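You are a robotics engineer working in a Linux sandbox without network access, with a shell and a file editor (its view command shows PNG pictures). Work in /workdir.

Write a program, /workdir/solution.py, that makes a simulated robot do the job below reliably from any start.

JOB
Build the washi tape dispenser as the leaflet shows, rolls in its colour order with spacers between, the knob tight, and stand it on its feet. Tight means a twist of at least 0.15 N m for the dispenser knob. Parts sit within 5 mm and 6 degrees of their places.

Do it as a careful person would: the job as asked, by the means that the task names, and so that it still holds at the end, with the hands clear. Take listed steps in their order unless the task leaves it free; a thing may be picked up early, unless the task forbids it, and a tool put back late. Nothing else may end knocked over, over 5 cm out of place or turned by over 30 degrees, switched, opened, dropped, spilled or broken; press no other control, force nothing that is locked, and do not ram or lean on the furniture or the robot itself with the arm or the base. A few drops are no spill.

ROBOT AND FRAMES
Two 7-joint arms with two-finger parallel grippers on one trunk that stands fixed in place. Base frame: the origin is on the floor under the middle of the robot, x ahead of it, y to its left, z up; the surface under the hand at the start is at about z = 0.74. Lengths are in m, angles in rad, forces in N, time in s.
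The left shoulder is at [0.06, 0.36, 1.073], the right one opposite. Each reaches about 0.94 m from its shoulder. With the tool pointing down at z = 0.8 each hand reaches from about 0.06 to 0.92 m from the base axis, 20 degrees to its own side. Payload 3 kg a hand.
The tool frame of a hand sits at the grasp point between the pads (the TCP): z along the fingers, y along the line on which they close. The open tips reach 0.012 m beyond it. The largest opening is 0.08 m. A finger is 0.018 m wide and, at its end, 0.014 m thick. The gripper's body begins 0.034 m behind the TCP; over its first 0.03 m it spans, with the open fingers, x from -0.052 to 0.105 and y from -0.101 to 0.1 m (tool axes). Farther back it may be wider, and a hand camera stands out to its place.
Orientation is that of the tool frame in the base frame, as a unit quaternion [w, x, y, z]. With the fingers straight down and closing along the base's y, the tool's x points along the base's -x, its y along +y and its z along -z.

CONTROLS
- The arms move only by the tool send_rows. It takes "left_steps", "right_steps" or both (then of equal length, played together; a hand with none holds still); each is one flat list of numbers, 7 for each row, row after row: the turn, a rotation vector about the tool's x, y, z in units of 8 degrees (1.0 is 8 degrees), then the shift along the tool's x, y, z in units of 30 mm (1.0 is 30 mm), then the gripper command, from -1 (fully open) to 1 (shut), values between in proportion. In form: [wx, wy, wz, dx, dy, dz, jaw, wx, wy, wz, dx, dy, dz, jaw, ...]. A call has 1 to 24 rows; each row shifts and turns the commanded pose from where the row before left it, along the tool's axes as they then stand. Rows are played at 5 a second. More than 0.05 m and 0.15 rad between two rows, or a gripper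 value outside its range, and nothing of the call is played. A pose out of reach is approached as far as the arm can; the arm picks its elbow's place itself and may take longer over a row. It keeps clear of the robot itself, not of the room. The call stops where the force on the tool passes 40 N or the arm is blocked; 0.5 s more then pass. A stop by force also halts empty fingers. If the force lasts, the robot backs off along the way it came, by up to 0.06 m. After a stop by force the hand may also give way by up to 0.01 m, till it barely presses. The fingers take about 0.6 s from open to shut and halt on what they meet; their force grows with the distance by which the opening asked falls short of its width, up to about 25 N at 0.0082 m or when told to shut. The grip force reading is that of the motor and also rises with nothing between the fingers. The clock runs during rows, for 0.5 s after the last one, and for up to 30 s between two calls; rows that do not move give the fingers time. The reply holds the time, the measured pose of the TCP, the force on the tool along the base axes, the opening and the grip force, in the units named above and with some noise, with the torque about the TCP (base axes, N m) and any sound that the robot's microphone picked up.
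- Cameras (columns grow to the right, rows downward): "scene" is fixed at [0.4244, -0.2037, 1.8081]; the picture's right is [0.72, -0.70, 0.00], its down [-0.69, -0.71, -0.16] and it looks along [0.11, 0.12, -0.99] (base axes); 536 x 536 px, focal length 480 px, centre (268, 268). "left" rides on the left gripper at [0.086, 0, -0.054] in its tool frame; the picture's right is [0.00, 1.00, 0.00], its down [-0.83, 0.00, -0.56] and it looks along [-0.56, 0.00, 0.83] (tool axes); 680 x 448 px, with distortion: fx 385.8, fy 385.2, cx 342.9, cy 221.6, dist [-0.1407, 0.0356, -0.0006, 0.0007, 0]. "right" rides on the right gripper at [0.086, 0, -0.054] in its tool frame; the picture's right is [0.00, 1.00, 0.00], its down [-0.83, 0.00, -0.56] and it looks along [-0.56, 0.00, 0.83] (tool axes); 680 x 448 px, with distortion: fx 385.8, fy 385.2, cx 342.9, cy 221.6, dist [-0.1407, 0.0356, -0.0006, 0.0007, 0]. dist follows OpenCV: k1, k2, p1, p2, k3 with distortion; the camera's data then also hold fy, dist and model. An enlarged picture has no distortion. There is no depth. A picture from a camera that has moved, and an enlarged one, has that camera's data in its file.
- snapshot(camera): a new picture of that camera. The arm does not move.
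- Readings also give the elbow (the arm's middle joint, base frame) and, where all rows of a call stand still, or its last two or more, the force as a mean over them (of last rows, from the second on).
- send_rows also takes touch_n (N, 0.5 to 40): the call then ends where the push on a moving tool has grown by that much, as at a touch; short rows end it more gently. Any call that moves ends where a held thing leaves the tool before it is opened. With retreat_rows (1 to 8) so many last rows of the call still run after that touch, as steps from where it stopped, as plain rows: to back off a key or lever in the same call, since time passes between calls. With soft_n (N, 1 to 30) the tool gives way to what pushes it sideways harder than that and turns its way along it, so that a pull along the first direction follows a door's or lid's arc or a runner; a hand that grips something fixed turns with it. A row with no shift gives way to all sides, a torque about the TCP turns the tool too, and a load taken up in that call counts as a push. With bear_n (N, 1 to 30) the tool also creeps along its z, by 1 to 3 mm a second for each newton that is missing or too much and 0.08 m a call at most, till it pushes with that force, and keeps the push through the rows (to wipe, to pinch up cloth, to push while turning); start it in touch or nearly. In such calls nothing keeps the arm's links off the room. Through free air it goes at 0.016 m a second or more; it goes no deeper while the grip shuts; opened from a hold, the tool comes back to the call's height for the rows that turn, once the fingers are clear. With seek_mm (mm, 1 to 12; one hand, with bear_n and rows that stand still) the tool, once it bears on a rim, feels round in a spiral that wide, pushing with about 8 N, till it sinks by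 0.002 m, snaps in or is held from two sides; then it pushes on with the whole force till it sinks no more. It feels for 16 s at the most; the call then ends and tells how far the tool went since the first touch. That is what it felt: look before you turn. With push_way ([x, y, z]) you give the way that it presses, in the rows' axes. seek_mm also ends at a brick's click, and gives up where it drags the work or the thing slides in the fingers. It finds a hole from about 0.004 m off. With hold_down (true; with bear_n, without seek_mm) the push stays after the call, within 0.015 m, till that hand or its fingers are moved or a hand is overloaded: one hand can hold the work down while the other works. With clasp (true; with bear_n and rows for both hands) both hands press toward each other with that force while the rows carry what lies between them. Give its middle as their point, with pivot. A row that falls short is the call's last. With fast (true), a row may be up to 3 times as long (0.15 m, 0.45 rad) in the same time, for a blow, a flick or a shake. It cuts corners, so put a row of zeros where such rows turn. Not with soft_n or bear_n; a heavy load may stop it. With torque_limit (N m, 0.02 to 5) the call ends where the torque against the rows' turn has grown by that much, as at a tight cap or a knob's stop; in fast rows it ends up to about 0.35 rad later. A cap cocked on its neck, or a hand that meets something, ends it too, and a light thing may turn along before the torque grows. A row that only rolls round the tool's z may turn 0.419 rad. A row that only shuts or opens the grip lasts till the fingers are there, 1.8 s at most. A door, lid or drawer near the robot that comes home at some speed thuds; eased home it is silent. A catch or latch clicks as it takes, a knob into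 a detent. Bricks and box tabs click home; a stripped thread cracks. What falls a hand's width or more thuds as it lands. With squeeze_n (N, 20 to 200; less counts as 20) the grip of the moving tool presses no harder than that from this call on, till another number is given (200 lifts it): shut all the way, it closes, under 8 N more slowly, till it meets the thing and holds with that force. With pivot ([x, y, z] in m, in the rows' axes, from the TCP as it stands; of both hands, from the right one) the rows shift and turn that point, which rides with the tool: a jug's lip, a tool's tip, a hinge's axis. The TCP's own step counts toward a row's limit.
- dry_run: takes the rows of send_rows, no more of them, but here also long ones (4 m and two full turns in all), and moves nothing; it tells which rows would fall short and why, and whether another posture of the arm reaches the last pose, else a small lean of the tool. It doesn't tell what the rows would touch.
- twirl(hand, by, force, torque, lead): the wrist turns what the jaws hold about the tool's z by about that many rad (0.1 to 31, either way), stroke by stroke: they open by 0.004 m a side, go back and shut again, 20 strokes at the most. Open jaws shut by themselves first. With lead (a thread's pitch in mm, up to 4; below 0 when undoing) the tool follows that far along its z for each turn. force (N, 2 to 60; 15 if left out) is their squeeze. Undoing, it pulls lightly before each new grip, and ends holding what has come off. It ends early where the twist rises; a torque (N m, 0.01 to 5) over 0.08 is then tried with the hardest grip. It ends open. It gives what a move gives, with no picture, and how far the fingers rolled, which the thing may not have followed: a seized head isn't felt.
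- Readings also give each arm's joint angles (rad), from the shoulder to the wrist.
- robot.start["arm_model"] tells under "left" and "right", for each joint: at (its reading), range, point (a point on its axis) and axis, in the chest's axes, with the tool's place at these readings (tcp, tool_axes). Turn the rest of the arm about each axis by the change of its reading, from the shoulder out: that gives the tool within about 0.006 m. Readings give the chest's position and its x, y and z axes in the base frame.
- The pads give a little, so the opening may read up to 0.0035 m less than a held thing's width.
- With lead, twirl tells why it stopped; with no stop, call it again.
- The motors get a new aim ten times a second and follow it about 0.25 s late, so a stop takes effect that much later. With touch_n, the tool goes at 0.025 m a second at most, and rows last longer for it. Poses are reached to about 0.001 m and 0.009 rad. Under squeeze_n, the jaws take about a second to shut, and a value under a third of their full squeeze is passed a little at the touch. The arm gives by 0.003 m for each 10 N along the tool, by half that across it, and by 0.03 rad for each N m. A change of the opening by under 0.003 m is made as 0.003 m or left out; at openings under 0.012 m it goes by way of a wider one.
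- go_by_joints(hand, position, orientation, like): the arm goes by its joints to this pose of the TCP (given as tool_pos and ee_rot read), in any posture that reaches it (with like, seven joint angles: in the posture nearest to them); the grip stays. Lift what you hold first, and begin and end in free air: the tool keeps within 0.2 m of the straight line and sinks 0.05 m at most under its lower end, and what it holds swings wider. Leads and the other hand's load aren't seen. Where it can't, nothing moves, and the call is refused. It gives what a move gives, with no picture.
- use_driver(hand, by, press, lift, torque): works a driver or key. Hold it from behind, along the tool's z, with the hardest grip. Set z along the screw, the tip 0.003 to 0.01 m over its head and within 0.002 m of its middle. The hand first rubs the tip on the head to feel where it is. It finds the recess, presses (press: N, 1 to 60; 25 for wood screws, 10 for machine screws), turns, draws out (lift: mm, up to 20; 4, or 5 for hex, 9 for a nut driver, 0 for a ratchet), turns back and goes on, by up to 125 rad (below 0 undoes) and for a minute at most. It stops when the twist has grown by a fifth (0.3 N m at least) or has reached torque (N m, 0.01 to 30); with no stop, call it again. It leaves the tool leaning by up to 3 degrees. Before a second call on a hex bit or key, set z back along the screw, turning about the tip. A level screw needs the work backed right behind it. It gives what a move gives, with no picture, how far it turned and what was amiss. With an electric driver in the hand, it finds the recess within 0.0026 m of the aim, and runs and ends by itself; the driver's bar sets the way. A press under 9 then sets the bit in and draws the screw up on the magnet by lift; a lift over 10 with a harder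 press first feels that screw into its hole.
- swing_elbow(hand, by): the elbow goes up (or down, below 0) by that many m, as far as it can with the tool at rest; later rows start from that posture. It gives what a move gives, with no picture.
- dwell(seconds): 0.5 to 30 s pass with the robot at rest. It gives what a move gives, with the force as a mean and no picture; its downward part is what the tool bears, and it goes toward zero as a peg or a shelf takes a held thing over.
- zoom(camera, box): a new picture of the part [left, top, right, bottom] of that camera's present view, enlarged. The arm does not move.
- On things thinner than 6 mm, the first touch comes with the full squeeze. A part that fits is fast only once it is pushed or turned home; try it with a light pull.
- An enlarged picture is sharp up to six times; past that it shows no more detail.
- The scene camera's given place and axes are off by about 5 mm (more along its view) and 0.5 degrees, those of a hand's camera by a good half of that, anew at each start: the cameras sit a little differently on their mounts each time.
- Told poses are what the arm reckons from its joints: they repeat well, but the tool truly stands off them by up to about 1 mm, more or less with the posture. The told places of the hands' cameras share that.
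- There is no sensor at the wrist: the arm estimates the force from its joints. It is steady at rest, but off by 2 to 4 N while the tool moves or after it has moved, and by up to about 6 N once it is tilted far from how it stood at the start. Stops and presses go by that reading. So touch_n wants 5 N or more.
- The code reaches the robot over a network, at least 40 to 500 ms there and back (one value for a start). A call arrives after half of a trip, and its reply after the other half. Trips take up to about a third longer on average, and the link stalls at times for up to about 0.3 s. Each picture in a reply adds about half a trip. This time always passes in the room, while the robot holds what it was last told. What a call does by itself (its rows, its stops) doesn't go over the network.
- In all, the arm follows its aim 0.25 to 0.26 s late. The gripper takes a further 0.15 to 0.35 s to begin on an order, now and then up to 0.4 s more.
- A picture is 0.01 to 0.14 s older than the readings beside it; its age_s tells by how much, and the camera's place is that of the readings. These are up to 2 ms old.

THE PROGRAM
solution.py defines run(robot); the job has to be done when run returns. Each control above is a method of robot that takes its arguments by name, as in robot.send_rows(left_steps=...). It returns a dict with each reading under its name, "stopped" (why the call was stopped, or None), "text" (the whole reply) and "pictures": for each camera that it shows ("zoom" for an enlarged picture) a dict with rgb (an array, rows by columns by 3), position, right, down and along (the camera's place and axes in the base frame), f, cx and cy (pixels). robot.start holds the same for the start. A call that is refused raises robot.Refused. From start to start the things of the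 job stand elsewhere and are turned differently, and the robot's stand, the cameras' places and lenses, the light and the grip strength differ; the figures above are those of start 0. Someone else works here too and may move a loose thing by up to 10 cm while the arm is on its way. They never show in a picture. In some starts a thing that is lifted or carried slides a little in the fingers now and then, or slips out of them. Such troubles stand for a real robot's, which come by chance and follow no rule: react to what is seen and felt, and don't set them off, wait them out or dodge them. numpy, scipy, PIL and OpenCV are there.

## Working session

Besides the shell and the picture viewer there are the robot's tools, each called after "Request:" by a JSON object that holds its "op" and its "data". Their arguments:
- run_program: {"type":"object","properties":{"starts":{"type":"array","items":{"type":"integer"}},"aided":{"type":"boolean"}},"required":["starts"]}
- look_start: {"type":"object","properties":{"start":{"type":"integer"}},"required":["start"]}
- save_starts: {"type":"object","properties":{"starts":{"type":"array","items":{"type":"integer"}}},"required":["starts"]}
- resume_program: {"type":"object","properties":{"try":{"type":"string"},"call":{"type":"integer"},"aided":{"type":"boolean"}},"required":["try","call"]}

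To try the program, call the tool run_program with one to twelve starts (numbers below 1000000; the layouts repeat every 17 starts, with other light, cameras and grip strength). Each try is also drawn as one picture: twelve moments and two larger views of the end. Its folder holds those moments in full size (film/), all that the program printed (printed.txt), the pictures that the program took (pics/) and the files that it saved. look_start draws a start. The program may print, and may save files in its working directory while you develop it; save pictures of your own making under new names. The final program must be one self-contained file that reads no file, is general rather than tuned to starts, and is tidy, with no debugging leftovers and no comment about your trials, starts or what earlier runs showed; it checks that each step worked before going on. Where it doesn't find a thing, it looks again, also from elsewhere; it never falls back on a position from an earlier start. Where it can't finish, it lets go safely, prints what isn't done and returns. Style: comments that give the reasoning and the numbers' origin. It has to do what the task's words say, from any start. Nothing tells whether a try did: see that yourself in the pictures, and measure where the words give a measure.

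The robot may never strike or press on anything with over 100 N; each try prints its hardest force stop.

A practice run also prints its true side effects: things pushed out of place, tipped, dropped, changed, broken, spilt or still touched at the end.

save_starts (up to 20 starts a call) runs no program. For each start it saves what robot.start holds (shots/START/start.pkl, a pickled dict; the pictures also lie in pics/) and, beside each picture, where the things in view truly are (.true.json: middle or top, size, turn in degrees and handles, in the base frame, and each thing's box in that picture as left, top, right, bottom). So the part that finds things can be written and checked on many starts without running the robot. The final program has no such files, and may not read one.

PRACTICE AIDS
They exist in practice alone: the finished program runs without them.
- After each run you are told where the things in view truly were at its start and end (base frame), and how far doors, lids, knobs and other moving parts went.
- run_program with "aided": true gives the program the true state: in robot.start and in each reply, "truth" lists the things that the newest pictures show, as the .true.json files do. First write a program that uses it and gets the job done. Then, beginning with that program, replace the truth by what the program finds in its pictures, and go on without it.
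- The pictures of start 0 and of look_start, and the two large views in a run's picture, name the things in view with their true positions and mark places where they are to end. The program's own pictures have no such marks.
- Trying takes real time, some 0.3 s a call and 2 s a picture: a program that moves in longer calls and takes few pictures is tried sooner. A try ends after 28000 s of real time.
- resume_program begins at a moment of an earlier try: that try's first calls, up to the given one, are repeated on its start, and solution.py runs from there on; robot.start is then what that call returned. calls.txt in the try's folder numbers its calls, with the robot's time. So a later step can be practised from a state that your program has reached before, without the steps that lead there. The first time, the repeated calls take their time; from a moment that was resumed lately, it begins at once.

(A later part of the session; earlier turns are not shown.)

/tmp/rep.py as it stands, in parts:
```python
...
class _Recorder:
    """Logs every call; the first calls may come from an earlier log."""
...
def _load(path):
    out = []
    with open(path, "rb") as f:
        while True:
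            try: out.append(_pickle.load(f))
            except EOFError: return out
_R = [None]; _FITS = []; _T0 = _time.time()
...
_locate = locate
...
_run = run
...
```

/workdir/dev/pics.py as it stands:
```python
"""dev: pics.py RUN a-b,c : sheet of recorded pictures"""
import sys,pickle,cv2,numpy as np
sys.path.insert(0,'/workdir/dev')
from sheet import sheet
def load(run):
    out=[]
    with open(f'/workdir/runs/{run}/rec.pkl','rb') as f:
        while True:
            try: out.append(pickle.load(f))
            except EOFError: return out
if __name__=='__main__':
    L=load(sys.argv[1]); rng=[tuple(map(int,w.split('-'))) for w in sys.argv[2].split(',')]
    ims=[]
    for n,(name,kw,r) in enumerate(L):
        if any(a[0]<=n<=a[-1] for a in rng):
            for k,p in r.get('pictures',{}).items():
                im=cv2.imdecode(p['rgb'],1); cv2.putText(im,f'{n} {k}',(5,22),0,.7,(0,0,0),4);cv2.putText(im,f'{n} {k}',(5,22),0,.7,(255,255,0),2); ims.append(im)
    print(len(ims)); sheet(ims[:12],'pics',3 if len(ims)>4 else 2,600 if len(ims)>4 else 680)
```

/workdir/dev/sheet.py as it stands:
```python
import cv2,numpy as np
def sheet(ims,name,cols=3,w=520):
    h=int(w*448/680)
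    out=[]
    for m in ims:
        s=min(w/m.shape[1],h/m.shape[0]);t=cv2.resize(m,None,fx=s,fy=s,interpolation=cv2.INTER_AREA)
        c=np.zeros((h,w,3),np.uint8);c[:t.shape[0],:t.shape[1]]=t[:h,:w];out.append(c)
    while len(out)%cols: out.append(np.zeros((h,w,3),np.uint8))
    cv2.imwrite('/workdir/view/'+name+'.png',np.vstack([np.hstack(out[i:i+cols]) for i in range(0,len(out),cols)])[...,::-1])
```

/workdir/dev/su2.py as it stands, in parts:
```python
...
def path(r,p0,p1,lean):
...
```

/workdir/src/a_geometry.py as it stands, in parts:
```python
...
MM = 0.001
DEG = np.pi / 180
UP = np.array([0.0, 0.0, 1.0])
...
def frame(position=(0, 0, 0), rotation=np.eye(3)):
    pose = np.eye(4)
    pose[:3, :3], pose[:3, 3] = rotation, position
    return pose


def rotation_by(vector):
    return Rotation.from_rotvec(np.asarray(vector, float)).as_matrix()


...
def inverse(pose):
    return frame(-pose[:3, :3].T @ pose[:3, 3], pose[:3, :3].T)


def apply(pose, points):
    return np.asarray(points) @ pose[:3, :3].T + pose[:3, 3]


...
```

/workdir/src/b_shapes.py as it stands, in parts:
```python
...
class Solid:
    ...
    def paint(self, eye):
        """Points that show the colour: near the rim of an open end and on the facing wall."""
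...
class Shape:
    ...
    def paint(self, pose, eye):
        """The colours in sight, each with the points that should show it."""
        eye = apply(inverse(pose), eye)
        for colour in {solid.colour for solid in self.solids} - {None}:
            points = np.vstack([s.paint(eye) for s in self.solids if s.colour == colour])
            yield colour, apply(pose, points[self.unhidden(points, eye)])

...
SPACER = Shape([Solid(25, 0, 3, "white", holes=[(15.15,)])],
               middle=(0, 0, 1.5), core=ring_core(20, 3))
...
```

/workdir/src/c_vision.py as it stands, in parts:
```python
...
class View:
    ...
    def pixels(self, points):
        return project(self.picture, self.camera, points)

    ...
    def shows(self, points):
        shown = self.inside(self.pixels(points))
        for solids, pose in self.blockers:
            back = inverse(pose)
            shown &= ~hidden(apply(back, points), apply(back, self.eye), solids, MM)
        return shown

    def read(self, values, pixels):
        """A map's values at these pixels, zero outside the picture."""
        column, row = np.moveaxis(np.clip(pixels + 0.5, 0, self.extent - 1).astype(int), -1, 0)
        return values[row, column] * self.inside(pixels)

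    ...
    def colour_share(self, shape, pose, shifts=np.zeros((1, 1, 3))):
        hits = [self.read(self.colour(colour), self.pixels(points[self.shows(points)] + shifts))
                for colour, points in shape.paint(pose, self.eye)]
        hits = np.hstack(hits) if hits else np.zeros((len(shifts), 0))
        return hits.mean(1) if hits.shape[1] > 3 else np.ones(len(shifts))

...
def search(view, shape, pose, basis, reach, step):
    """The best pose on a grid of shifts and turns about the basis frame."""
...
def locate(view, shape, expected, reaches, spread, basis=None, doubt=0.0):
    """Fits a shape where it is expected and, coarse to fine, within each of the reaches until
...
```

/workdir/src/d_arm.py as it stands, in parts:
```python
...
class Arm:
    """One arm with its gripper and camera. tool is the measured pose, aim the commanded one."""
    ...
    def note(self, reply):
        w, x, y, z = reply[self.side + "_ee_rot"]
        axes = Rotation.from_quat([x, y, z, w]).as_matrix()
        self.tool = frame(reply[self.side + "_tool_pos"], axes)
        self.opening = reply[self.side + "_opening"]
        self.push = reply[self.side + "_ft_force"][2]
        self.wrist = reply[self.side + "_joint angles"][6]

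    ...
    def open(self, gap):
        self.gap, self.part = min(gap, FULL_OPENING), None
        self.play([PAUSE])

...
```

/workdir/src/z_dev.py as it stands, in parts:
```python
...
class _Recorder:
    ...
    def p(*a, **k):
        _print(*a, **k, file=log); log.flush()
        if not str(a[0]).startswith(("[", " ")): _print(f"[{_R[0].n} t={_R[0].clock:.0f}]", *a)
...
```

```bash
cd /workdir; cat src/b_shapes.py; cat dev/held.py
```

```text
# ------------------------------------------------------------------------------------ shapes

def circle(radius, centre=(0, 0)):
    """Points (m) and outward normals of a circle given in mm."""
    angles = np.linspace(0, 2 * np.pi, int(np.clip(3 * radius, 14, 56)), endpoint=False)
    normals = np.column_stack([np.cos(angles), np.sin(angles), 0 * angles])
    return (radius * normals + [*centre, 0]) * MM, normals


def polygon(corners):
    """Points (m) and outward normals along an outline given anticlockwise in mm."""
    corners = np.column_stack([corners, np.zeros(len(corners))])
    points, normals = [], []
    for a, b in zip(corners, np.roll(corners, -1, axis=0)):
        length = np.linalg.norm(b - a)
        clear = min(0.3, 4 / length)  # the real corners are rounded
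        for share in np.linspace(clear, 1 - clear, int(np.clip(length / 3, 2, 40))):
            points.append((a + share * (b - a)) * MM)
            normals.append(np.cross(b - a, UP) / length)
    return np.array(points), np.array(normals)


class Solid:
    """A convex prism along z, in mm: round for a radius, else with the given corners.

    A chamfer is a prism of its smaller radius; only the rim at its free end is a real edge.
    Faint holes have the same colour on both sides of their rim.
    """

    def __init__(self, outline, low, high, colour=None, holes=(), faint=(), chamfer=None):
        self.radius = outline * MM if np.isscalar(outline) else None
        self.centre = np.zeros(3)
        self.rim, self.normals = circle(outline) if self.radius else polygon(outline)
        self.low, self.high, self.colour, self.chamfer = low * MM, high * MM, colour, chamfer
        self.holes, self.sure_holes = [circle(*hole) for hole in (*holes, *faint)], len(holes)
        sides = np.unique(self.normals.round(6), axis=0, return_index=True)[1]
        self.planes = np.vstack([self.normals[sides], UP, -UP])
        self.limits = np.r_[(self.rim * self.normals).sum(1)[sides], self.high, -self.low]

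    def shifted(self, shift):
        other, flat = copy.copy(self), shift * [1, 1, 0]
        other.centre, other.rim = self.centre + flat, self.rim + flat
        other.low, other.high = self.low + shift[2], self.high + shift[2]
        other.holes = [(points + flat, normals) for points, normals in self.holes]
        other.limits = self.limits + self.planes @ shift
        return other

    def hides(self, points, eye, margin):
        """Which points' lines of sight pass through this solid, grown by the margin."""
        rate = (eye - points) @ self.planes.T + 1e-12
        crossing = (self.limits + margin - points @ self.planes.T) / rate
        return np.where(rate < 0, crossing, 0).max(1) < np.where(rate > 0, crossing, 1).min(1)

    def caps(self, eye):
        """The height of each end and whether its face is turned to the eye."""
        caps = {"low": (self.low, eye[2] < self.low), "high": (self.high, eye[2] > self.high)}
        return [caps[self.chamfer]] if self.chamfer else caps.values()

    def edges(self, eye, creases):
        """Yields the edges that the eye sees: points, directions and the way out of the solid.
        A crease, between an end and a wall that are both in sight, shows only in some light."""
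        across = ((eye - self.rim) * self.normals).sum(1)
        # The wall has to look 8 mrad (3 pixels) high, or its two edges run together.
        distinct = (self.high - self.low) * across > 0.008 * np.sum((eye - UP * self.high) ** 2)
        for height, open_to_view in self.caps(eye):
            keep = ((across > 0) != open_to_view) | ((across > 0) & bool(self.chamfer))
            keep |= distinct & open_to_view & creases
            yield self.rim[keep] + UP * height, np.cross(UP, self.normals[keep]), self.normals[keep]
            if open_to_view:
                for points, normals in self.holes[:None if creases else self.sure_holes]:
                    yield points + UP * height, np.cross(UP, normals), -normals
        if self.radius and not self.chamfer:
            count = int(np.clip((self.high - self.low) / (2 * MM), 1, 40))
            axis = self.centre + UP * np.linspace(self.low, self.high, count + 2)[1:-1, None]
            opening = np.arccos(self.radius / max(span(eye, self.centre), self.radius))
            for side in (-opening, opening):
                outward = np.tile(level(bearing(eye - self.centre) + side), (count, 1))
                yield axis + self.radius * outward, np.tile(UP, (count, 1)), outward

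    def paint(self, eye):
        """Points that show the colour: near the rim of an open end and on the facing wall."""
        wall = self.rim[self.normals @ level(bearing(eye - self.centre)) > 0.7][::2]
        face = 0.88 * self.rim[::2] + 0.12 * self.centre
        count = int(np.clip((self.high - self.low) / (7 * MM), 0, 8))
        points = [wall + UP * z for z in np.linspace(self.low, self.high, count + 2)[1:-1]]
        points += [face + UP * z for z, open_to_view in self.caps(eye) if open_to_view]
        return np.vstack(points + [wall[:0]])


class Shape:
    """A rigid thing. Its solids are fitted to pictures; its covers only hide them.

    middle is the point (mm) about which searches turn it. core holds points round that middle
    which show its colour whichever way the thing is turned on the table.
    """

    def __init__(self, solids, covers=(), middle=(0, 0, 0), core=None):
        self.solids, self.covers = list(solids), list(covers)
        self.middle, self.core = np.array(middle) * MM, core
        colours = {solid.colour for solid in self.solids} - {None}
        self.colour = colours.pop() if len(colours) == 1 else None
        self.coaxial = [solid for solid in self.solids if solid.radius and not solid.centre.any()]
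        self.round = self.coaxial == self.solids
        self.cloud = np.vstack([solid.rim + UP * height for solid in self.solids
                                for height in np.linspace(solid.low, solid.high, 4)])

    def unhidden(self, points, eye):
        return ~(hidden(points, eye, self.solids, -0.4 * MM) | hidden(points, eye, self.covers, MM))

    def edges(self, pose, eye, sure):
        """The edges in sight; if sure, only those that part one colour from another."""
        eye, pieces = apply(inverse(pose), eye), []
        for solid in self.solids:
            alike = [other for other in self.solids
                     if sure and other is not solid and other.colour == solid.colour]
            for piece in solid.edges(eye, creases=not sure):
                backed = hidden(piece[0], 2 * piece[0] - eye, alike, -0.4 * MM)
                pieces.append([part[~backed] for part in piece])
        points, *vectors = (np.vstack(part) for part in zip(*pieces))
        keep = self.unhidden(points, eye)
        return apply(pose, points[keep]), *(vector[keep] @ pose[:3, :3].T for vector in vectors)

    def paint(self, pose, eye):
        """The colours in sight, each with the points that should show it."""
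        eye = apply(inverse(pose), eye)
        for colour in {solid.colour for solid in self.solids} - {None}:
            points = np.vstack([s.paint(eye) for s in self.solids if s.colour == colour])
            yield colour, apply(pose, points[self.unhidden(points, eye)])

    def behind(self, covers):
        return Shape(self.solids, self.covers + covers, self.middle / MM, self.core)


def shifted(solids, shift):
    return [solid.shifted(shift) for solid in solids]


def hidden(points, eye, solids, margin):
    """Which points lie behind any of the solids."""
    result = np.zeros(len(points), bool)
    for solid in solids:
        result |= solid.hides(points, eye, margin)
    return result


def ring_core(radius, height):
    return circle(radius)[0][::4] + UP * height * MM


def rod_core(low, high):
    return np.linspace(low, high, 8)[:, None] * UP * MM


# All sizes are in mm and were measured on the parts in calibrated pictures. A part's frame has
# its origin under its own axis. On both plates x points away from the rail, y away from the foot.
PLATE = [(-57, -30), (32, -30), (28, 6.2), (26.5, 12.2), (23.2, 17.9), (18.2, 22.4),
         (12.2, 25.1), (6.1, 26), (-20, 26), (-57, 2)]
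FOOT = 30 * MM  # from the axle to the plates' flat edge
RAIL_HOLE = (-44, -8)
BASE = Solid(PLATE, 0.4, 8.6, "wood", holes=[(5, RAIL_HOLE)])  # 9 thick, with eased edges
COLUMN = Solid(14.45, 9, 114, "wood")
AXLE_TOP = [Solid(12.45, 114, 116, "wood", chamfer="high"),
            Solid(6, 116, 123.4, "wood"), Solid(4.85, 123.4, 124.9, "wood", chamfer="high"),
            Solid(3, 124.9, 134.6), Solid(2, 134.6, 135.8, chamfer="high")]
AXLE_HEIGHT = 136 * MM
AXLE = Shape([COLUMN, BASE, *AXLE_TOP], core=rod_core(25, 105))
# The leaflet's order, from the base plate up.
COLOUR_ORDER = ("pink", "orange", "yellow", "green", "blue", "purple")
# The two circles on a roll's face are the edges of its white core.
ROLLS = {colour: Shape([Solid(22.05, 0, 15, colour, holes=[(16.65,)], faint=[(15.2,)])],
                       middle=(0, 0, 7.5), core=ring_core(19, 15)) for colour in COLOUR_ORDER}
SPACER = Shape([Solid(25, 0, 3, "white", holes=[(15.15,)])],
               middle=(0, 0, 1.5), core=ring_core(20, 3))
RAIL = Shape([Solid(6.5, 8, 115, "teal"),
              Solid(4.2, 1.2, 8, "teal"), Solid(3, 0, 1.2, "teal", chamfer="low"),
              Solid(4.2, 115, 121.8, "teal"), Solid(3, 121.8, 123, "teal", chamfer="high")],
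             middle=(0, 0, 61.5), core=rod_core(50, 105))
SIDE = Shape([Solid(PLATE, 0.3, 8.8, "wood", holes=[(6.75,), (5, RAIL_HOLE)])],
             middle=(-10, -2, 4.5), core=ring_core(21, 9) + [-10 * MM, -2 * MM, 0])
KNOB = Shape([Solid(14.55, 1.7, 15.5, "pink"), Solid(12.2, 15.5, 18.3, "pink", chamfer="high")],
             middle=(0, 0, 9), core=np.vstack([ring_core(5, 18), ring_core(11, 18)]))
TRAY_HALF, TRAY_FLOOR, PEDESTAL = 135 * MM, 4 * MM, 12 * MM
TRAY = Shape([Solid([(-135, -135), (135, -135), (135, 135), (-135, 135)], 0, 12)])
TRAY_RIM = Shape([Solid([(-h, -h), (h, -h), (h, h), (-h, h)], 0, 12) for h in (124, 129, 134)])
# The rail's block and the spacers' pedestals, with heights from the table.
STANDS = {RAIL: Shape([Solid(19, 0, 35)]), SPACER: Shape([Solid(20, 0, 12)])}
RAIL_IN_BLOCK = RAIL.behind(shifted(STANDS[RAIL].solids, -8 * MM * UP))

# Hue and its half width in degrees, then the least and greatest saturation, after white balance.
COLOURS = {"pink": (333, 25, 0.25, 1), "orange": (24, 11, 0.5, 1), "yellow": (48, 11, 0.42, 1),
           "green": (135, 27, 0.27, 1), "blue": (213, 17, 0.3, 1), "purple": (272, 24, 0.2, 1),
           "teal": (179, 17, 0.3, 1), "wood": (31, 14, 0.22, 0.72), "white": (0, 180, 0, 0.2)}


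"""dev: held.py PREFIX... : in-hand offsets (mm) by part kind, and calibration residuals"""
import glob,re,sys,numpy as np
np.set_printoptions(precision=1,suppress=True,sign=' ',floatmode='fixed')
for run in [r for p in sys.argv[1:] for r in sorted(glob.glob(f'/workdir/runs/{p}*'))]:
    name=None; out={}; cal=[]; low={}
    for l in open(run+'/log.txt'):
        m=re.search(r'plan_grasp (\w+) (\w+)?',l)
        if m: name='roll' if m.group(2)=='roll' else m.group(1)
        m=re.search(r'\] measure_held \[(.*?)\]',l)
        if m: out.setdefault(name,[]).append([float(x) for x in m.group(1).split()])
        m=re.search(r'calibrate \w+ n=\d+ res (\S+)',l)
        if m: cal.append(m.group(1))
        m=re.search(r'lower left (\S+)',l)
        if m and name in('rail','side','knob'): low.setdefault(name,[]).append(m.group(1))
    print(run[14:],*cal,*(f"{k[:4]}{np.median(out[k],0)}" for k in ('roll','rail','knob','spacer','side') if k in out),*(','.join(v) for v in low.values()))
```

```bash
cd /workdir; (timeout 550 python dev/replay.py 031_start137 93-93,111-111 | tail -2; cp view/rep.png view/a.png) ; (timeout 400 python dev/replay.py 031_start148 70-70,89-89,76-76 | tail -2; cp view/rep.png view/b.png)
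```

```text
4 fits
replay ends or diverges at 199: send_rows
5 fits
```

View /workdir/view/a.png

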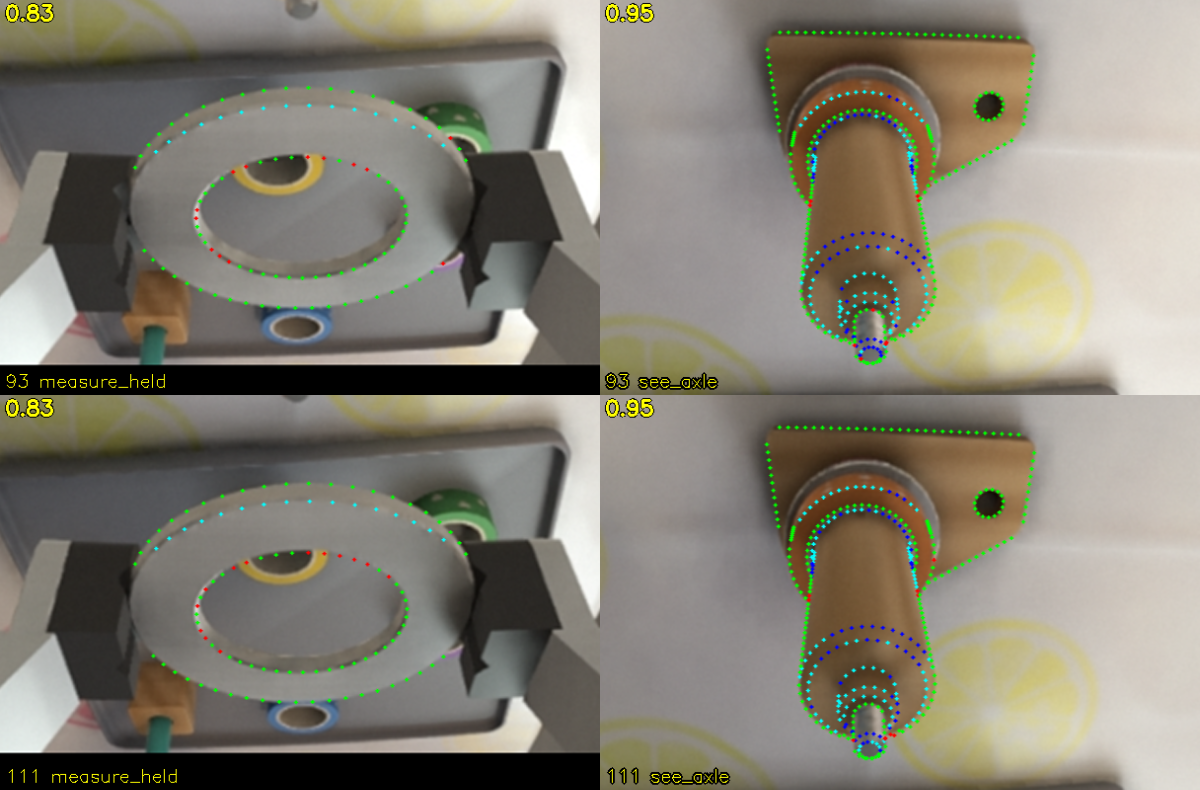

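View /workdir/view/b.png

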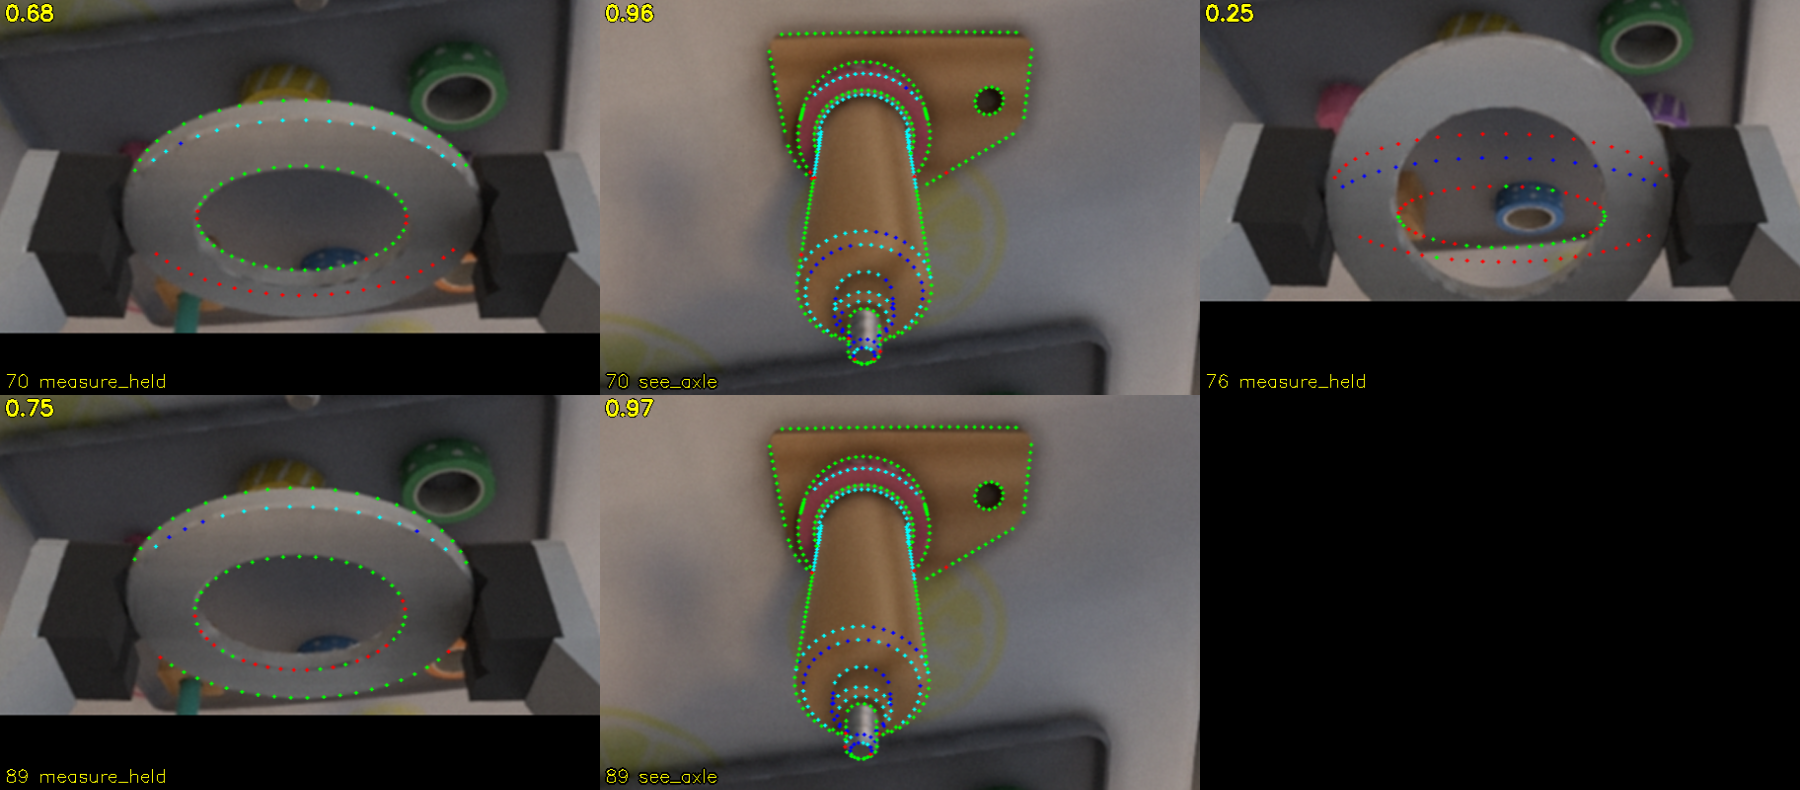

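```bash
cd /workdir; nproc; free -g | head -2; grep -h -B1 "\] measure_held" runs/0{23,26,31}_*/log.txt | grep -v '^--' | paste - - | awk '{print}' > /tmp/mh.txt; wc -l /tmp/mh.txt
python - <<'E'
import glob,re,numpy as np
rows=[]
for run in sorted(glob.glob('/workdir/runs/023*')+glob.glob('/workdir/runs/026*')+glob.glob('/workdir/runs/031*')):
    name=None;fit=None
    for l in open(run+'/log.txt'):
        m=re.search(r'plan_grasp (\w+) (\w+)?',l)
        if m: name='roll' if m.group(2)=='roll' else m.group(1)
        m=re.search(r'fit measure_held q=(\S+) c=(\S+) moved \[(.*?)\]',l)
        if m: fit=(float(m.group(1)),float(m.group(2)),np.linalg.norm([float(x) for x in m.group(3).split()]))
        m=re.search(r'\[(\d+) t.*\] measure_held \[(.*?)\] axis \[(.*?)\]',l)
        if m: rows.append((run[-12:],int(m.group(1)),name,*fit,m.group(2),m.group(3)))
for k in('roll','spacer','rail','side','knob'):
    r=[x for x in rows if x[2]==k]; q=np.array([x[3] for x in r]); d=np.array([x[5] for x in r])
    print(k,len(r),'q pct',np.percentile(q,[0,2,10,50]).round(2),'moved',np.percentile(d,[50,90,98,100]).round(1))
    for x in r:
        if x[5]>2.0 or x[3]<.72: print('   ',x[0],x[1],x[3],x[4],round(x[5],1),x[6],'|',x[7])
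E
```

```text
2
               total        used        free      shared  buff/cache   available
Mem:               3           0           3           0           0           3
652 /tmp/mh.txt
roll 216 q pct [0.87 0.9  0.93 0.98] moved [1.  1.9 2.8 6. ]
    023_start101 182 0.95 0.91 5.2 -0.9  0.4  5.7 | -0.5  0.6
    023_start102 131 0.99 0.93 6.0 0.  0.9 7.  | -0.5  0.1
    023_start104 55 0.98 0.9 2.4 -1.1  0.6  1.8 | -0.1 -0.1
    023_start104 159 0.99 0.95 2.0 -0.8  0.6  1.8 | 0.1 0.5
    023_start104 186 0.94 0.93 2.1 -0.7  0.6  2.3 | -0.4  0.1
    023_start108 104 0.97 0.9 5.2 -0.8 -1.1  5.3 | -0.3  0.1
    023_start109 50 0.96 0.93 2.4 -1.7  0.2  1.4 | -0.7 -0.3
    023_start109 76 0.99 0.93 2.2 -1.3  0.2  1.4 | -0.6 -0.2
    023_start109 103 0.99 0.9 2.0 -1.4  0.2  1.7 | -0.5  0.5
    023_start109 155 0.98 0.93 2.3 -1.4  0.2  1.9 | -0.8 -0.1
    023_start109 181 0.95 0.9 2.1 -1.1  0.2  1.2 | -0.4 -0.1
    023_start111 156 0.99 0.98 2.0 -1.6  0.2  1.9 | -0.5  0.1
    026_start117 103 0.92 0.86 2.2 -2.   0.1  1.1 | 0.1 0.2
    026_start119 105 0.93 0.9 2.3 -1.4  0.1  1.2 | -0.4  0.3
    026_start124 118 0.92 0.89 2.9 -0.9 -0.1  1.9 | -0.3  0.8
    031_start147 161 0.99 0.93 4.4 -0.7  0.   4.5 | -1.2 -0.1
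spacer 183 q pct [0.68 0.71 0.75 0.83] moved [0.6 1.1 1.7 9.6]
    026_start114 70 0.73 0.82 9.6 -3.1 -0.1  9.1 | -3.9  0. 
    026_start115 63 0.71 0.93 0.6  0.1 -0.  -1.2 | -0.4 -0.4
    026_start116 96 0.69 0.96 0.4 0.1 0.1 0.5 | -0.1 -0.4
    026_start120 141 0.7 0.96 0.5  0.1 -0.2 -0.8 | -0.7  0. 
    026_start122 100 0.71 0.93 0.3 -0.4 -0.2 -0.4 | -0.4 -0.2
    031_start148 70 0.68 0.79 4.0 -3.1 -0.2  2.9 | -3.7  0.1
    031_start148 115 0.7 0.61 3.5 -2.7 -0.1  2.8 | -3.8 -0.2
rail 108 q pct [0.82 0.84 0.86 0.9 ] moved [0.3 1.5 2.1 3. ]
    023_start104 198 0.9 1.0 3.0 -2.5  0.6  1.8 | -0.1  0.1
    023_start106 197 0.96 1.0 2.1 -1.2  0.6  1.3 | -0.2  0.3
    023_start109 193 0.91 1.0 2.3 -1.3  0.2  1.6 |  0.2 -0.2
    023_start110 195 0.94 0.97 2.0 -1.2 -0.2  1.5 | -0.4  0. 
side 73 q pct [0.77 0.78 0.83 0.88] moved [0.2 1.6 5.7 6.3]
    023_start101 219 0.88 1.0 2.9  4.  -0.1  1.5 |  0.5 -0.3
    023_start102 220 0.83 1.0 4.1 2.8 0.7 3.2 |  0.5 -0.3
    023_start103 223 0.81 1.0 5.9 5.3 0.1 2.6 |  0.6 -0.2
    023_start108 217 0.92 1.0 5.0  3.9 -0.5  4.  |  0.8 -0. 
    023_start109 218 0.79 1.0 6.3 4.8 0.6 3.5 | 1.  0.2
    031_start137 239 0.91 1.0 5.5 5.  0.4 2.8 |  0.8 -0.3
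    031_start142 227 0.78 1.0 3.7  3.1 -0.   2.  |  0.4 -0.2
knob 72 q pct [0.67 0.72 0.75 0.87] moved [0.2 1.2 2.9 3.9]
    023_start102 243 0.85 1.0 3.9 -0.6  0.9  4.  |  0.1 -0. 
    026_start114 283 0.91 0.97 3.7  0.1 -0.2  2.8 | -0.2 -0.1
    026_start120 241 0.67 1.0 0.2 -0.6 -0.1 -0.1 | -0.5 -0. 
```

```bash
cd /workdir
cat > dev/bore_data.py <<'E'
"""dev: collects the in-hand spacer pictures of recorded runs"""
import glob,re,sys,pickle,numpy as np,cv2
sys.path.insert(0,'/workdir/dev')
from pics import load
out=[]
for run in sorted(glob.glob('/workdir/runs/023*')+glob.glob('/workdir/runs/026*')+glob.glob('/workdir/runs/031*')):
    L=load(run.split('/')[-1]); name=None; mount={}; items=[]
    for l in open(run+'/log.txt'):
        m=re.search(r'calibrate (\w+) n=.* mount \[(.*?)\] \[(.*?)\]',l)
        if m: mount[m.group(1)]=([float(x) for x in m.group(2).split()],[float(x) for x in m.group(3).split()])
        m=re.search(r'plan_grasp (\w+) (\w+)?',l)
        if m: name='roll' if m.group(2)=='roll' else m.group(1)
        m=re.search(r'fit measure_held q=(\S+) c=(\S+) moved \[(.*?)\]',l)
        if m: moved=[float(x) for x in m.group(3).split()]; q=float(m.group(1))
        m=re.search(r'\[(\d+) t.*\] measure_held \[(.*?)\] axis \[(.*?)\]',l)
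        if m and name=='spacer':
            n=int(m.group(1)); k=n
            while 'right_opening' not in L[k][2] or L[k][0]!='send_rows': k-=1
            items.append(dict(n=n,side=L[n][1]['camera'],pic=list(L[n][2]['pictures'].values())[0],state={a:b for a,b in L[k][2].items() if a!='pictures'},moved=moved,q=q,
                held=[float(x) for x in m.group(2).split()],axis=[float(x) for x in m.group(3).split()]))
    out.append(dict(run=run[-12:],start=L[0][2],mount=mount,items=items))
pickle.dump(out,open('/tmp/bore.pkl','wb')); print(sum(len(o['items']) for o in out))
E
python dev/bore_data.py
cat > dev/bore.py <<'E'
"""dev: bore.py SRCDIR [slide] : in-hand spacer fits on recorded pictures"""
import sys,glob,pickle,types
src=''.join(open(f).read() for f in sorted(glob.glob(sys.argv[1]+'/[a-y]_*.py'))); exec(src)
np.set_printoptions(precision=1,suppress=True,sign=' ',floatmode='fixed')
slide=np.array([float(x) for x in sys.argv[2].split(',')])*MM if len(sys.argv)>2 else np.zeros(3)
un=lambda p: dict(p,rgb=cv2.imdecode(p['rgb'],1))
R=[]
for o in pickle.load(open('/tmp/bore.pkl','rb')):
    start=dict(o['start']); start['pictures']={k:un(p) for k,p in start['pictures'].items()}
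    for it in o['items']:
        arm=Arm(types.SimpleNamespace(start=start),it['side']); t,r=o['mount'][it['side']]
        arm.mount=frame(np.array(t)*MM,arm.told_mount[:3,:3]@rotation_by(np.array(r)*MM)); arm.note(it['state'])
        view=arm.view(un(it['pic']))
        mid=np.array(it['held'])*MM+UP*5*MM-view.tool[:3,:3].T@np.array(it['moved'])*MM-slide
        axes=np.diag([-1.,1,-1]); held=frame(mid-axes@SPACER.middle,axes)
        spread=[2*MM,.5*MM,1.5*MM,1.5*DEG,4*DEG,0]; reaches=[[4*MM,0,4*MM,0,5*DEG,0],[15*MM,0,15*MM,0,35*DEG,0]]
        pose,q=locate(view,SPACER,view.tool@held,reaches,spread,view.tool,doubt=.25)
        h=inverse(view.tool)@pose; m=(apply(h,SPACER.middle)-UP*5*MM)/MM; ax=np.degrees(h[:2,2])
        R.append(np.r_[q,m,ax])
        if q<.72 or abs(m[0])>1.6 or abs(m[2])>2.5 or abs(ax[0])>2: print(o['run'],it['n'],f'q {q:.2f} was {it["q"]}',m,ax,'was',it['held'],it['axis'],flush=True)
R=np.array(R); np.set_printoptions(precision=2); print('q',np.percentile(R[:,0],[0,2,10,50]),'median',np.median(R[:,1:],0),'mad',1.48*np.median(abs(R[:,1:]-np.median(R[:,1:],0)),0))
E
rm -rf /tmp/v1 /tmp/v2; cp -r src /tmp/v1; cp -r src /tmp/v2
python - <<'E'
old='''                for points, normals in self.holes[:None if creases else self.sure_holes]:
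                    yield points + UP * height, np.cross(UP, normals), -normals
'''
v1='''                for points, normals in self.holes[:None if creases else self.sure_holes]:
                    points = points + UP * height
                    if self.high - self.low < 4 * MM:
                        far = ((points - eye) * normals).sum(1, keepdims=True) > 0
                        share = 1 / (1 + abs(eye[2] - height) / (self.high - self.low))
                        CREASE
                        points = points + far * share * (eye - points) * [1, 1, 0]
                    yield points, np.cross(UP, normals), -normals
'''
for d,c in(('/tmp/v1','pass'),('/tmp/v2','k = far[:, 0] & creases; yield points[k], np.cross(UP, normals[k]), -normals[k]')):
    s=open(d+'/b_shapes.py').read(); assert old in s; open(d+'/b_shapes.py','w').write(s.replace(old,v1.replace('CREASE',c)))
E
export OMP_NUM_THREADS=1 OPENBLAS_NUM_THREADS=1
(time python dev/bore.py src) > /tmp/o0 2>&1 & (python dev/bore.py /tmp/v1 > /tmp/o1 2>&1; python dev/bore.py /tmp/v2 > /tmp/o2 2>&1) ; wait; tail -n 30 /tmp/o0 /tmp/o1 /tmp/o2
```

```text
183
==> /tmp/o0 <==
026_start114 70 q 0.72 was 0.73 [-3.1 -0.1  9.0] [-3.9  0.0] was [-3.1, -0.1, 9.1] [-3.9, 0.0]
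026_start116 174 q 0.71 was 0.76 [ 0.7  0.0 -0.0] [-0.6 -0.4] was [0.5, 0.0, 0.1] [-0.4, -0.3]
026_start124 79 q 0.73 was 0.84 [-3.1 -0.0  2.9] [-3.9  0.1] was [-0.7, 0.0, -0.7] [-0.7, 0.0]
031_start142 65 q 0.69 was 0.74 [-0.2 -0.0 -0.0] [-0.5 -0.3] was [-0.1, 0.0, -0.1] [-0.6, -0.1]
031_start148 89 q 0.47 was 0.78 [ 1.8 -0.1 -5.2] [ 14.2   1.6] was [-0.3, -0.1, -0.5] [-0.3, -0.0]
031_start148 115 q 0.71 was 0.7 [-2.9 -0.1  2.9] [-3.7 -0.1] was [-2.7, -0.1, 2.8] [-3.8, -0.2]
031_start148 168 q 0.71 was 0.82 [-1.4 -0.2  2.9] [-3.8  0.2] was [0.3, -0.4, -0.0] [-0.4, 0.7]
q [ 0.47  0.71  0.76  0.83] median [-0.14 -0.00 -0.30 -0.49 -0.16] mad [ 0.52  0.20  0.65  0.18  0.22]

real	0m26.423s
user	0m25.994s
sys	0m0.287s

==> /tmp/o1 <==
023_start103 149 q 0.36 was 0.83 [ 1.6 -0.1 -5.6] [18.4 -1.6] was [0.0, 0.0, -0.1] [-0.5, -0.2]
023_start111 143 q 0.90 was 0.86 [-1.7  0.1  0.5] [-0.3  0.1] was [-1.4, 0.1, 0.2] [-0.5, -0.1]
026_start114 70 q 0.93 was 0.73 [-1.3 -0.1  5.8] [-0.6 -0.0] was [-3.1, -0.1, 9.1] [-3.9, 0.0]
031_start140 89 q 0.69 was 0.76 [-0.7  0.0 -0.8] [-0.3  0.2] was [-0.4, 0.0, -1.1] [-0.5, 0.1]
031_start148 89 q 0.48 was 0.78 [ 1.7 -0.0 -5.7] [16.2 -0.3] was [-0.3, -0.1, -0.5] [-0.3, -0.0]
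031_start148 168 q 0.47 was 0.82 [ 2.7 -0.2 -6.2] [18.0 -0.9] was [0.3, -0.4, -0.0] [-0.4, 0.7]
q [ 0.36  0.72  0.79  0.87] median [-0.31 -0.02 -0.22 -0.45 -0.07] mad [ 0.56  0.19  0.58  0.17  0.20]

==> /tmp/o2 <==
023_start103 149 q 0.00 was 0.83 [-0.0 -0.0 -0.1] [-0.5 -0.0] was [0.0, 0.0, -0.1] [-0.5, -0.2]
026_start114 70 q 0.93 was 0.73 [-1.1 -0.1  5.6] [-0.6 -0.1] was [-3.1, -0.1, 9.1] [-3.9, 0.0]
031_start140 89 q 0.71 was 0.76 [-0.5 -0.0 -1.0] [-0.3  0.2] was [-0.4, 0.0, -1.1] [-0.5, 0.1]
031_start148 89 q 0.47 was 0.78 [-2.5 -0.3  2.8] [-3.7  0.2] was [-0.3, -0.1, -0.5] [-0.3, -0.0]
031_start148 168 q 0.46 was 0.82 [-1.4 -0.2  2.8] [-3.9  0.1] was [0.3, -0.4, -0.0] [-0.4, 0.7]
q [ 0.00  0.72  0.79  0.86] median [-0.12 -0.02 -0.35 -0.50 -0.12] mad [ 0.53  0.20  0.65  0.16  0.21]
```

```bash
cd /workdir; cat > dev/white.py <<'E'
"""dev: HSV at the paint points of in-hand spacers"""
import sys,glob,pickle,types
src=''.join(open(f).read() for f in sorted(glob.glob('/workdir/src/[a-y]_*.py'))); exec(src)
np.set_printoptions(precision=2,suppress=True,sign=' ',floatmode='fixed')
un=lambda p: dict(p,rgb=cv2.imdecode(p['rgb'],1))
R=[]
for o in pickle.load(open('/tmp/bore.pkl','rb')):
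    start=dict(o['start']); start['pictures']={k:un(p) for k,p in start['pictures'].items()}
    for it in o['items']:
        arm=Arm(types.SimpleNamespace(start=start),it['side']); t,r=o['mount'][it['side']]
        arm.mount=frame(np.array(t)*MM,arm.told_mount[:3,:3]@rotation_by(np.array(r)*MM)); arm.note(it['state'])
        view=arm.view(un(it['pic']))
        mid=np.array(it['held'])*MM+UP*5*MM
        axes=np.diag([-1.,1,-1]); pose=view.tool@frame(mid-axes@SPACER.middle,axes)
        (c,pts),=SPACER.paint(pose,view.eye); px=view.pixels(pts[view.shows(pts)])
        s,v=view.read(view.hsv[...,1],px),view.read(view.hsv[...,2],px)
        R.append((view.colour_share(SPACER,pose)[0],o['run'],it['n'],np.percentile(s,[25,50,75]),np.percentile(v,[25,50,75]),arm.gains))
for r in sorted(R,key=lambda r:r[0])[:14]: print(f'{r[0]:.2f}',*r[1:])
print('s median',np.percentile([r[3][1] for r in R],[0,10,50,90,100]),'v median',np.percentile([r[4][1] for r in R],[0,10,50,90,100]))
E
python dev/white.py; grep -h "fit is_seated\|fit look_again\|fit see_axle\|fit measure_held\|fit stroke\|fit close_up\|fit is_standing" runs/0{23,26,31}_*/log.txt | awk '{split($3,q,"=");split($4,c,"="); if(c[2]<0.7) print $2,q[2],c[2]}' | sort | uniq -c | sort -k2,2 -k4,4n | head -50
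```

```text
0.46 023_start103 149 [ 0.19  0.20  0.21] [ 137.25  146.24  166.00] [ 1.04  1.14  1.28]
0.46 031_start148 89 [ 0.13  0.19  0.21] [ 119.27  141.64  159.34] [ 1.30  1.46  1.65]
0.46 031_start148 168 [ 0.11  0.18  0.21] [ 115.41  137.07  153.70] [ 1.30  1.46  1.65]
0.50 031_start148 115 [ 0.12  0.18  0.21] [ 117.14  132.45  145.71] [ 1.30  1.46  1.65]
0.54 023_start103 97 [ 0.19  0.20  0.21] [ 147.82  158.78  184.54] [ 1.04  1.14  1.28]
0.57 023_start103 175 [ 0.18  0.19  0.21] [ 143.00  159.92  180.54] [ 1.04  1.14  1.28]
0.61 031_start148 70 [ 0.12  0.18  0.21] [ 129.57  144.61  160.83] [ 1.30  1.46  1.65]
0.68 023_start103 63 [ 0.18  0.19  0.20] [ 131.49  143.43  161.36] [ 1.04  1.14  1.28]
0.68 026_start114 184 [ 0.09  0.18  0.20] [ 130.78  146.43  164.58] [ 1.18  1.33  1.47]
0.68 031_start148 194 [ 0.11  0.17  0.21] [ 127.45  147.55  162.44] [ 1.30  1.46  1.65]
0.71 023_start103 123 [ 0.18  0.19  0.20] [ 144.43  160.33  174.07] [ 1.04  1.14  1.28]
0.71 026_start114 157 [ 0.09  0.18  0.20] [ 152.58  170.97  189.55] [ 1.18  1.33  1.47]
0.71 026_start114 212 [ 0.07  0.18  0.20] [ 139.72  158.24  178.62] [ 1.18  1.33  1.47]
0.71 031_start148 142 [ 0.11  0.17  0.20] [ 121.47  143.49  159.44] [ 1.30  1.46  1.65]
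s median [ 0.02  0.04  0.07  0.18  0.20] v median [ 116.91  130.82  149.47  169.47  187.68]
      1 close_up 0.97 0.60
      1 close_up 0.97 0.62
      1 close_up 0.97 0.67
      2 close_up 0.97 0.69
      1 is_seated 0.00 0.05
      2 is_seated 0.00 0.15
      1 is_standing 0.00 0.32
      1 is_standing 0.00 0.33
      1 is_standing 0.00 0.34
      6 look_again 0.00 0.00
      1 look_again 0.00 0.10
      1 look_again 0.00 0.14
      2 look_again 0.00 0.19
      1 measure_held 0.82 0.50
      1 measure_held 0.25 0.54
      1 measure_held 0.78 0.54
      1 measure_held 0.82 0.54
      1 measure_held 0.83 0.54
      1 measure_held 0.84 0.54
      1 measure_held 0.85 0.54
      1 measure_held 0.80 0.57
      1 measure_held 0.84 0.57
      1 measure_held 0.70 0.61
      1 measure_held 0.78 0.61
      1 measure_held 0.85 0.68
      1 measure_held 0.99 0.69
```

```bash
cd /workdir
cat > dev/margins.py <<'E'
"""dev: margins.py RUN : replays a run and saves H,S,V at the paint points of all good fits"""
import sys,io,contextlib,pickle
run_name=sys.argv[1]
src=open(f'/workdir/runs/{run_name}/solution.py').read()
exec(compile(src,'/tmp/rep.py','exec'))
cv2.setNumThreads(1)
log=_load(f'/workdir/runs/{run_name}/rec.pkl')
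_R[0]=_Recorder(None,log,10**6)
OUT=[]
def locate(view,shape,pose,*a,**k):
    fit,q=_locate(view,shape,pose,*a,**k)
    c=sys._getframe(1); c=c.f_back if c.f_code.co_name=='locate_resting' else c
    if q>0.75:
        for colour,pts in shape.paint(fit,view.eye):
            px=view.pixels(pts[view.shows(pts)])
            if len(px): OUT.append((_R[0].n,c.f_code.co_name,colour,shape.colour,q,view.colour_share(shape,fit)[0],np.array([view.read(view.hsv[...,i],px) for i in range(3)],np.float32)))
    return fit,q
try:
    with contextlib.redirect_stdout(io.StringIO()): _run(_R[0])
except (SystemExit,Exception) as e: print(run_name,e)
pickle.dump(OUT,open(f'/tmp/marg/{run_name}.pkl','wb')); print(run_name,len(OUT),_R[0].n,len(log))
E
mkdir -p /tmp/marg; export OMP_NUM_THREADS=1 OPENBLAS_NUM_THREADS=1
(ls runs | grep -E '^0(23|26|31)_start[0-9]+$' | xargs -P 2 -n 1 python dev/margins.py > /tmp/marg.log 2>&1 &) ; sleep 1
```

```text
(no output)
```

Request:
{"op": "save_starts", "data": {"starts": [200,201,202,203,204,205,206,207,208,209,210,211,212,213,214,215,216,217,218,219]}}

```text
shots/200: start.pkl, pics/000_scene.true.json, pics/000_right.true.json, pics/000_left.true.json
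shots/201: start.pkl, pics/000_scene.true.json, pics/000_right.true.json, pics/000_left.true.json
shots/202: start.pkl, pics/000_scene.true.json, pics/000_right.true.json, pics/000_left.true.json
shots/203: start.pkl, pics/000_scene.true.json, pics/000_right.true.json, pics/000_left.true.json
shots/204: start.pkl, pics/000_scene.true.json, pics/000_right.true.json, pics/000_left.true.json
shots/205: start.pkl, pics/000_scene.true.json, pics/000_right.true.json, pics/000_left.true.json
shots/206: start.pkl, pics/000_scene.true.json, pics/000_right.true.json, pics/000_left.true.json
shots/207: start.pkl, pics/000_scene.true.json, pics/000_right.true.json, pics/000_left.true.json
shots/208: start.pkl, pics/000_scene.true.json, pics/000_right.true.json, pics/000_left.true.json
shots/209: start.pkl, pics/000_scene.true.json, pics/000_right.true.json, pics/000_left.true.json
shots/210: start.pkl, pics/000_scene.true.json, pics/000_right.true.json, pics/000_left.true.json
shots/211: start.pkl, pics/000_scene.true.json, pics/000_right.true.json, pics/000_left.true.json
shots/212: start.pkl, pics/000_scene.true.json, pics/000_right.true.json, pics/000_left.true.json
shots/213: start.pkl, pics/000_scene.true.json, pics/000_right.true.json, pics/000_left.true.json
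shots/214: start.pkl, pics/000_scene.true.json, pics/000_right.true.json, pics/000_left.true.json
shots/215: start.pkl, pics/000_scene.true.json, pics/000_right.true.json, pics/000_left.true.json
shots/216: start.pkl, pics/000_scene.true.json, pics/000_right.true.json, pics/000_left.true.json
shots/217: start.pkl, pics/000_scene.true.json, pics/000_right.true.json, pics/000_left.true.json
shots/218: start.pkl, pics/000_scene.true.json, pics/000_right.true.json, pics/000_left.true.json
shots/219: start.pkl, pics/000_scene.true.json, pics/000_right.true.json, pics/000_left.true.json
```

Request:
{"op": "save_starts", "data": {"starts": [220,221,222,223,224,225,226,227,228,229,230,231,232,233,234,235,236,237,238,239]}}

```text
shots/220: start.pkl, pics/000_scene.true.json, pics/000_right.true.json, pics/000_left.true.json
shots/221: start.pkl, pics/000_scene.true.json, pics/000_right.true.json, pics/000_left.true.json
shots/222: start.pkl, pics/000_scene.true.json, pics/000_right.true.json, pics/000_left.true.json
shots/223: start.pkl, pics/000_scene.true.json, pics/000_right.true.json, pics/000_left.true.json
shots/224: start.pkl, pics/000_scene.true.json, pics/000_right.true.json, pics/000_left.true.json
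shots/225: start.pkl, pics/000_scene.true.json, pics/000_right.true.json, pics/000_left.true.json
shots/226: start.pkl, pics/000_scene.true.json, pics/000_right.true.json, pics/000_left.true.json
shots/227: start.pkl, pics/000_scene.true.json, pics/000_right.true.json, pics/000_left.true.json
shots/228: start.pkl, pics/000_scene.true.json, pics/000_right.true.json, pics/000_left.true.json
shots/229: start.pkl, pics/000_scene.true.json, pics/000_right.true.json, pics/000_left.true.json
shots/230: start.pkl, pics/000_scene.true.json, pics/000_right.true.json, pics/000_left.true.json
shots/231: start.pkl, pics/000_scene.true.json, pics/000_right.true.json, pics/000_left.true.json
shots/232: start.pkl, pics/000_scene.true.json, pics/000_right.true.json, pics/000_left.true.json
shots/233: start.pkl, pics/000_scene.true.json, pics/000_right.true.json, pics/000_left.true.json
shots/234: start.pkl, pics/000_scene.true.json, pics/000_right.true.json, pics/000_left.true.json
shots/235: start.pkl, pics/000_scene.true.json, pics/000_right.true.json, pics/000_left.true.json
shots/236: start.pkl, pics/000_scene.true.json, pics/000_right.true.json, pics/000_left.true.json
shots/237: start.pkl, pics/000_scene.true.json, pics/000_right.true.json, pics/000_left.true.json
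shots/238: start.pkl, pics/000_scene.true.json, pics/000_right.true.json, pics/000_left.true.json
shots/239: start.pkl, pics/000_scene.true.json, pics/000_right.true.json, pics/000_left.true.json
```

Request:
{"op": "save_starts", "data": {"starts": [240,241,242,243,244,245,246,247,248,249,250,251,252,253,254,255,256,257,258,259]}}

```text
shots/240: start.pkl, pics/000_scene.true.json, pics/000_right.true.json, pics/000_left.true.json
shots/241: start.pkl, pics/000_scene.true.json, pics/000_right.true.json, pics/000_left.true.json
shots/242: start.pkl, pics/000_scene.true.json, pics/000_right.true.json, pics/000_left.true.json
shots/243: start.pkl, pics/000_scene.true.json, pics/000_right.true.json, pics/000_left.true.json
shots/244: start.pkl, pics/000_scene.true.json, pics/000_right.true.json, pics/000_left.true.json
shots/245: start.pkl, pics/000_scene.true.json, pics/000_right.true.json, pics/000_left.true.json
shots/246: start.pkl, pics/000_scene.true.json, pics/000_right.true.json, pics/000_left.true.json
shots/247: start.pkl, pics/000_scene.true.json, pics/000_right.true.json, pics/000_left.true.json
shots/248: start.pkl, pics/000_scene.true.json, pics/000_right.true.json, pics/000_left.true.json
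shots/249: start.pkl, pics/000_scene.true.json, pics/000_right.true.json, pics/000_left.true.json
shots/250: start.pkl, pics/000_scene.true.json, pics/000_right.true.json, pics/000_left.true.json
shots/251: start.pkl, pics/000_scene.true.json, pics/000_right.true.json, pics/000_left.true.json
shots/252: start.pkl, pics/000_scene.true.json, pics/000_right.true.json, pics/000_left.true.json
shots/253: start.pkl, pics/000_scene.true.json, pics/000_right.true.json, pics/000_left.true.json
shots/254: start.pkl, pics/000_scene.true.json, pics/000_right.true.json, pics/000_left.true.json
shots/255: start.pkl, pics/000_scene.true.json, pics/000_right.true.json, pics/000_left.true.json
shots/256: start.pkl, pics/000_scene.true.json, pics/000_right.true.json, pics/000_left.true.json
shots/257: start.pkl, pics/000_scene.true.json, pics/000_right.true.json, pics/000_left.true.json
shots/258: start.pkl, pics/000_scene.true.json, pics/000_right.true.json, pics/000_left.true.json
shots/259: start.pkl, pics/000_scene.true.json, pics/000_right.true.json, pics/000_left.true.json
```

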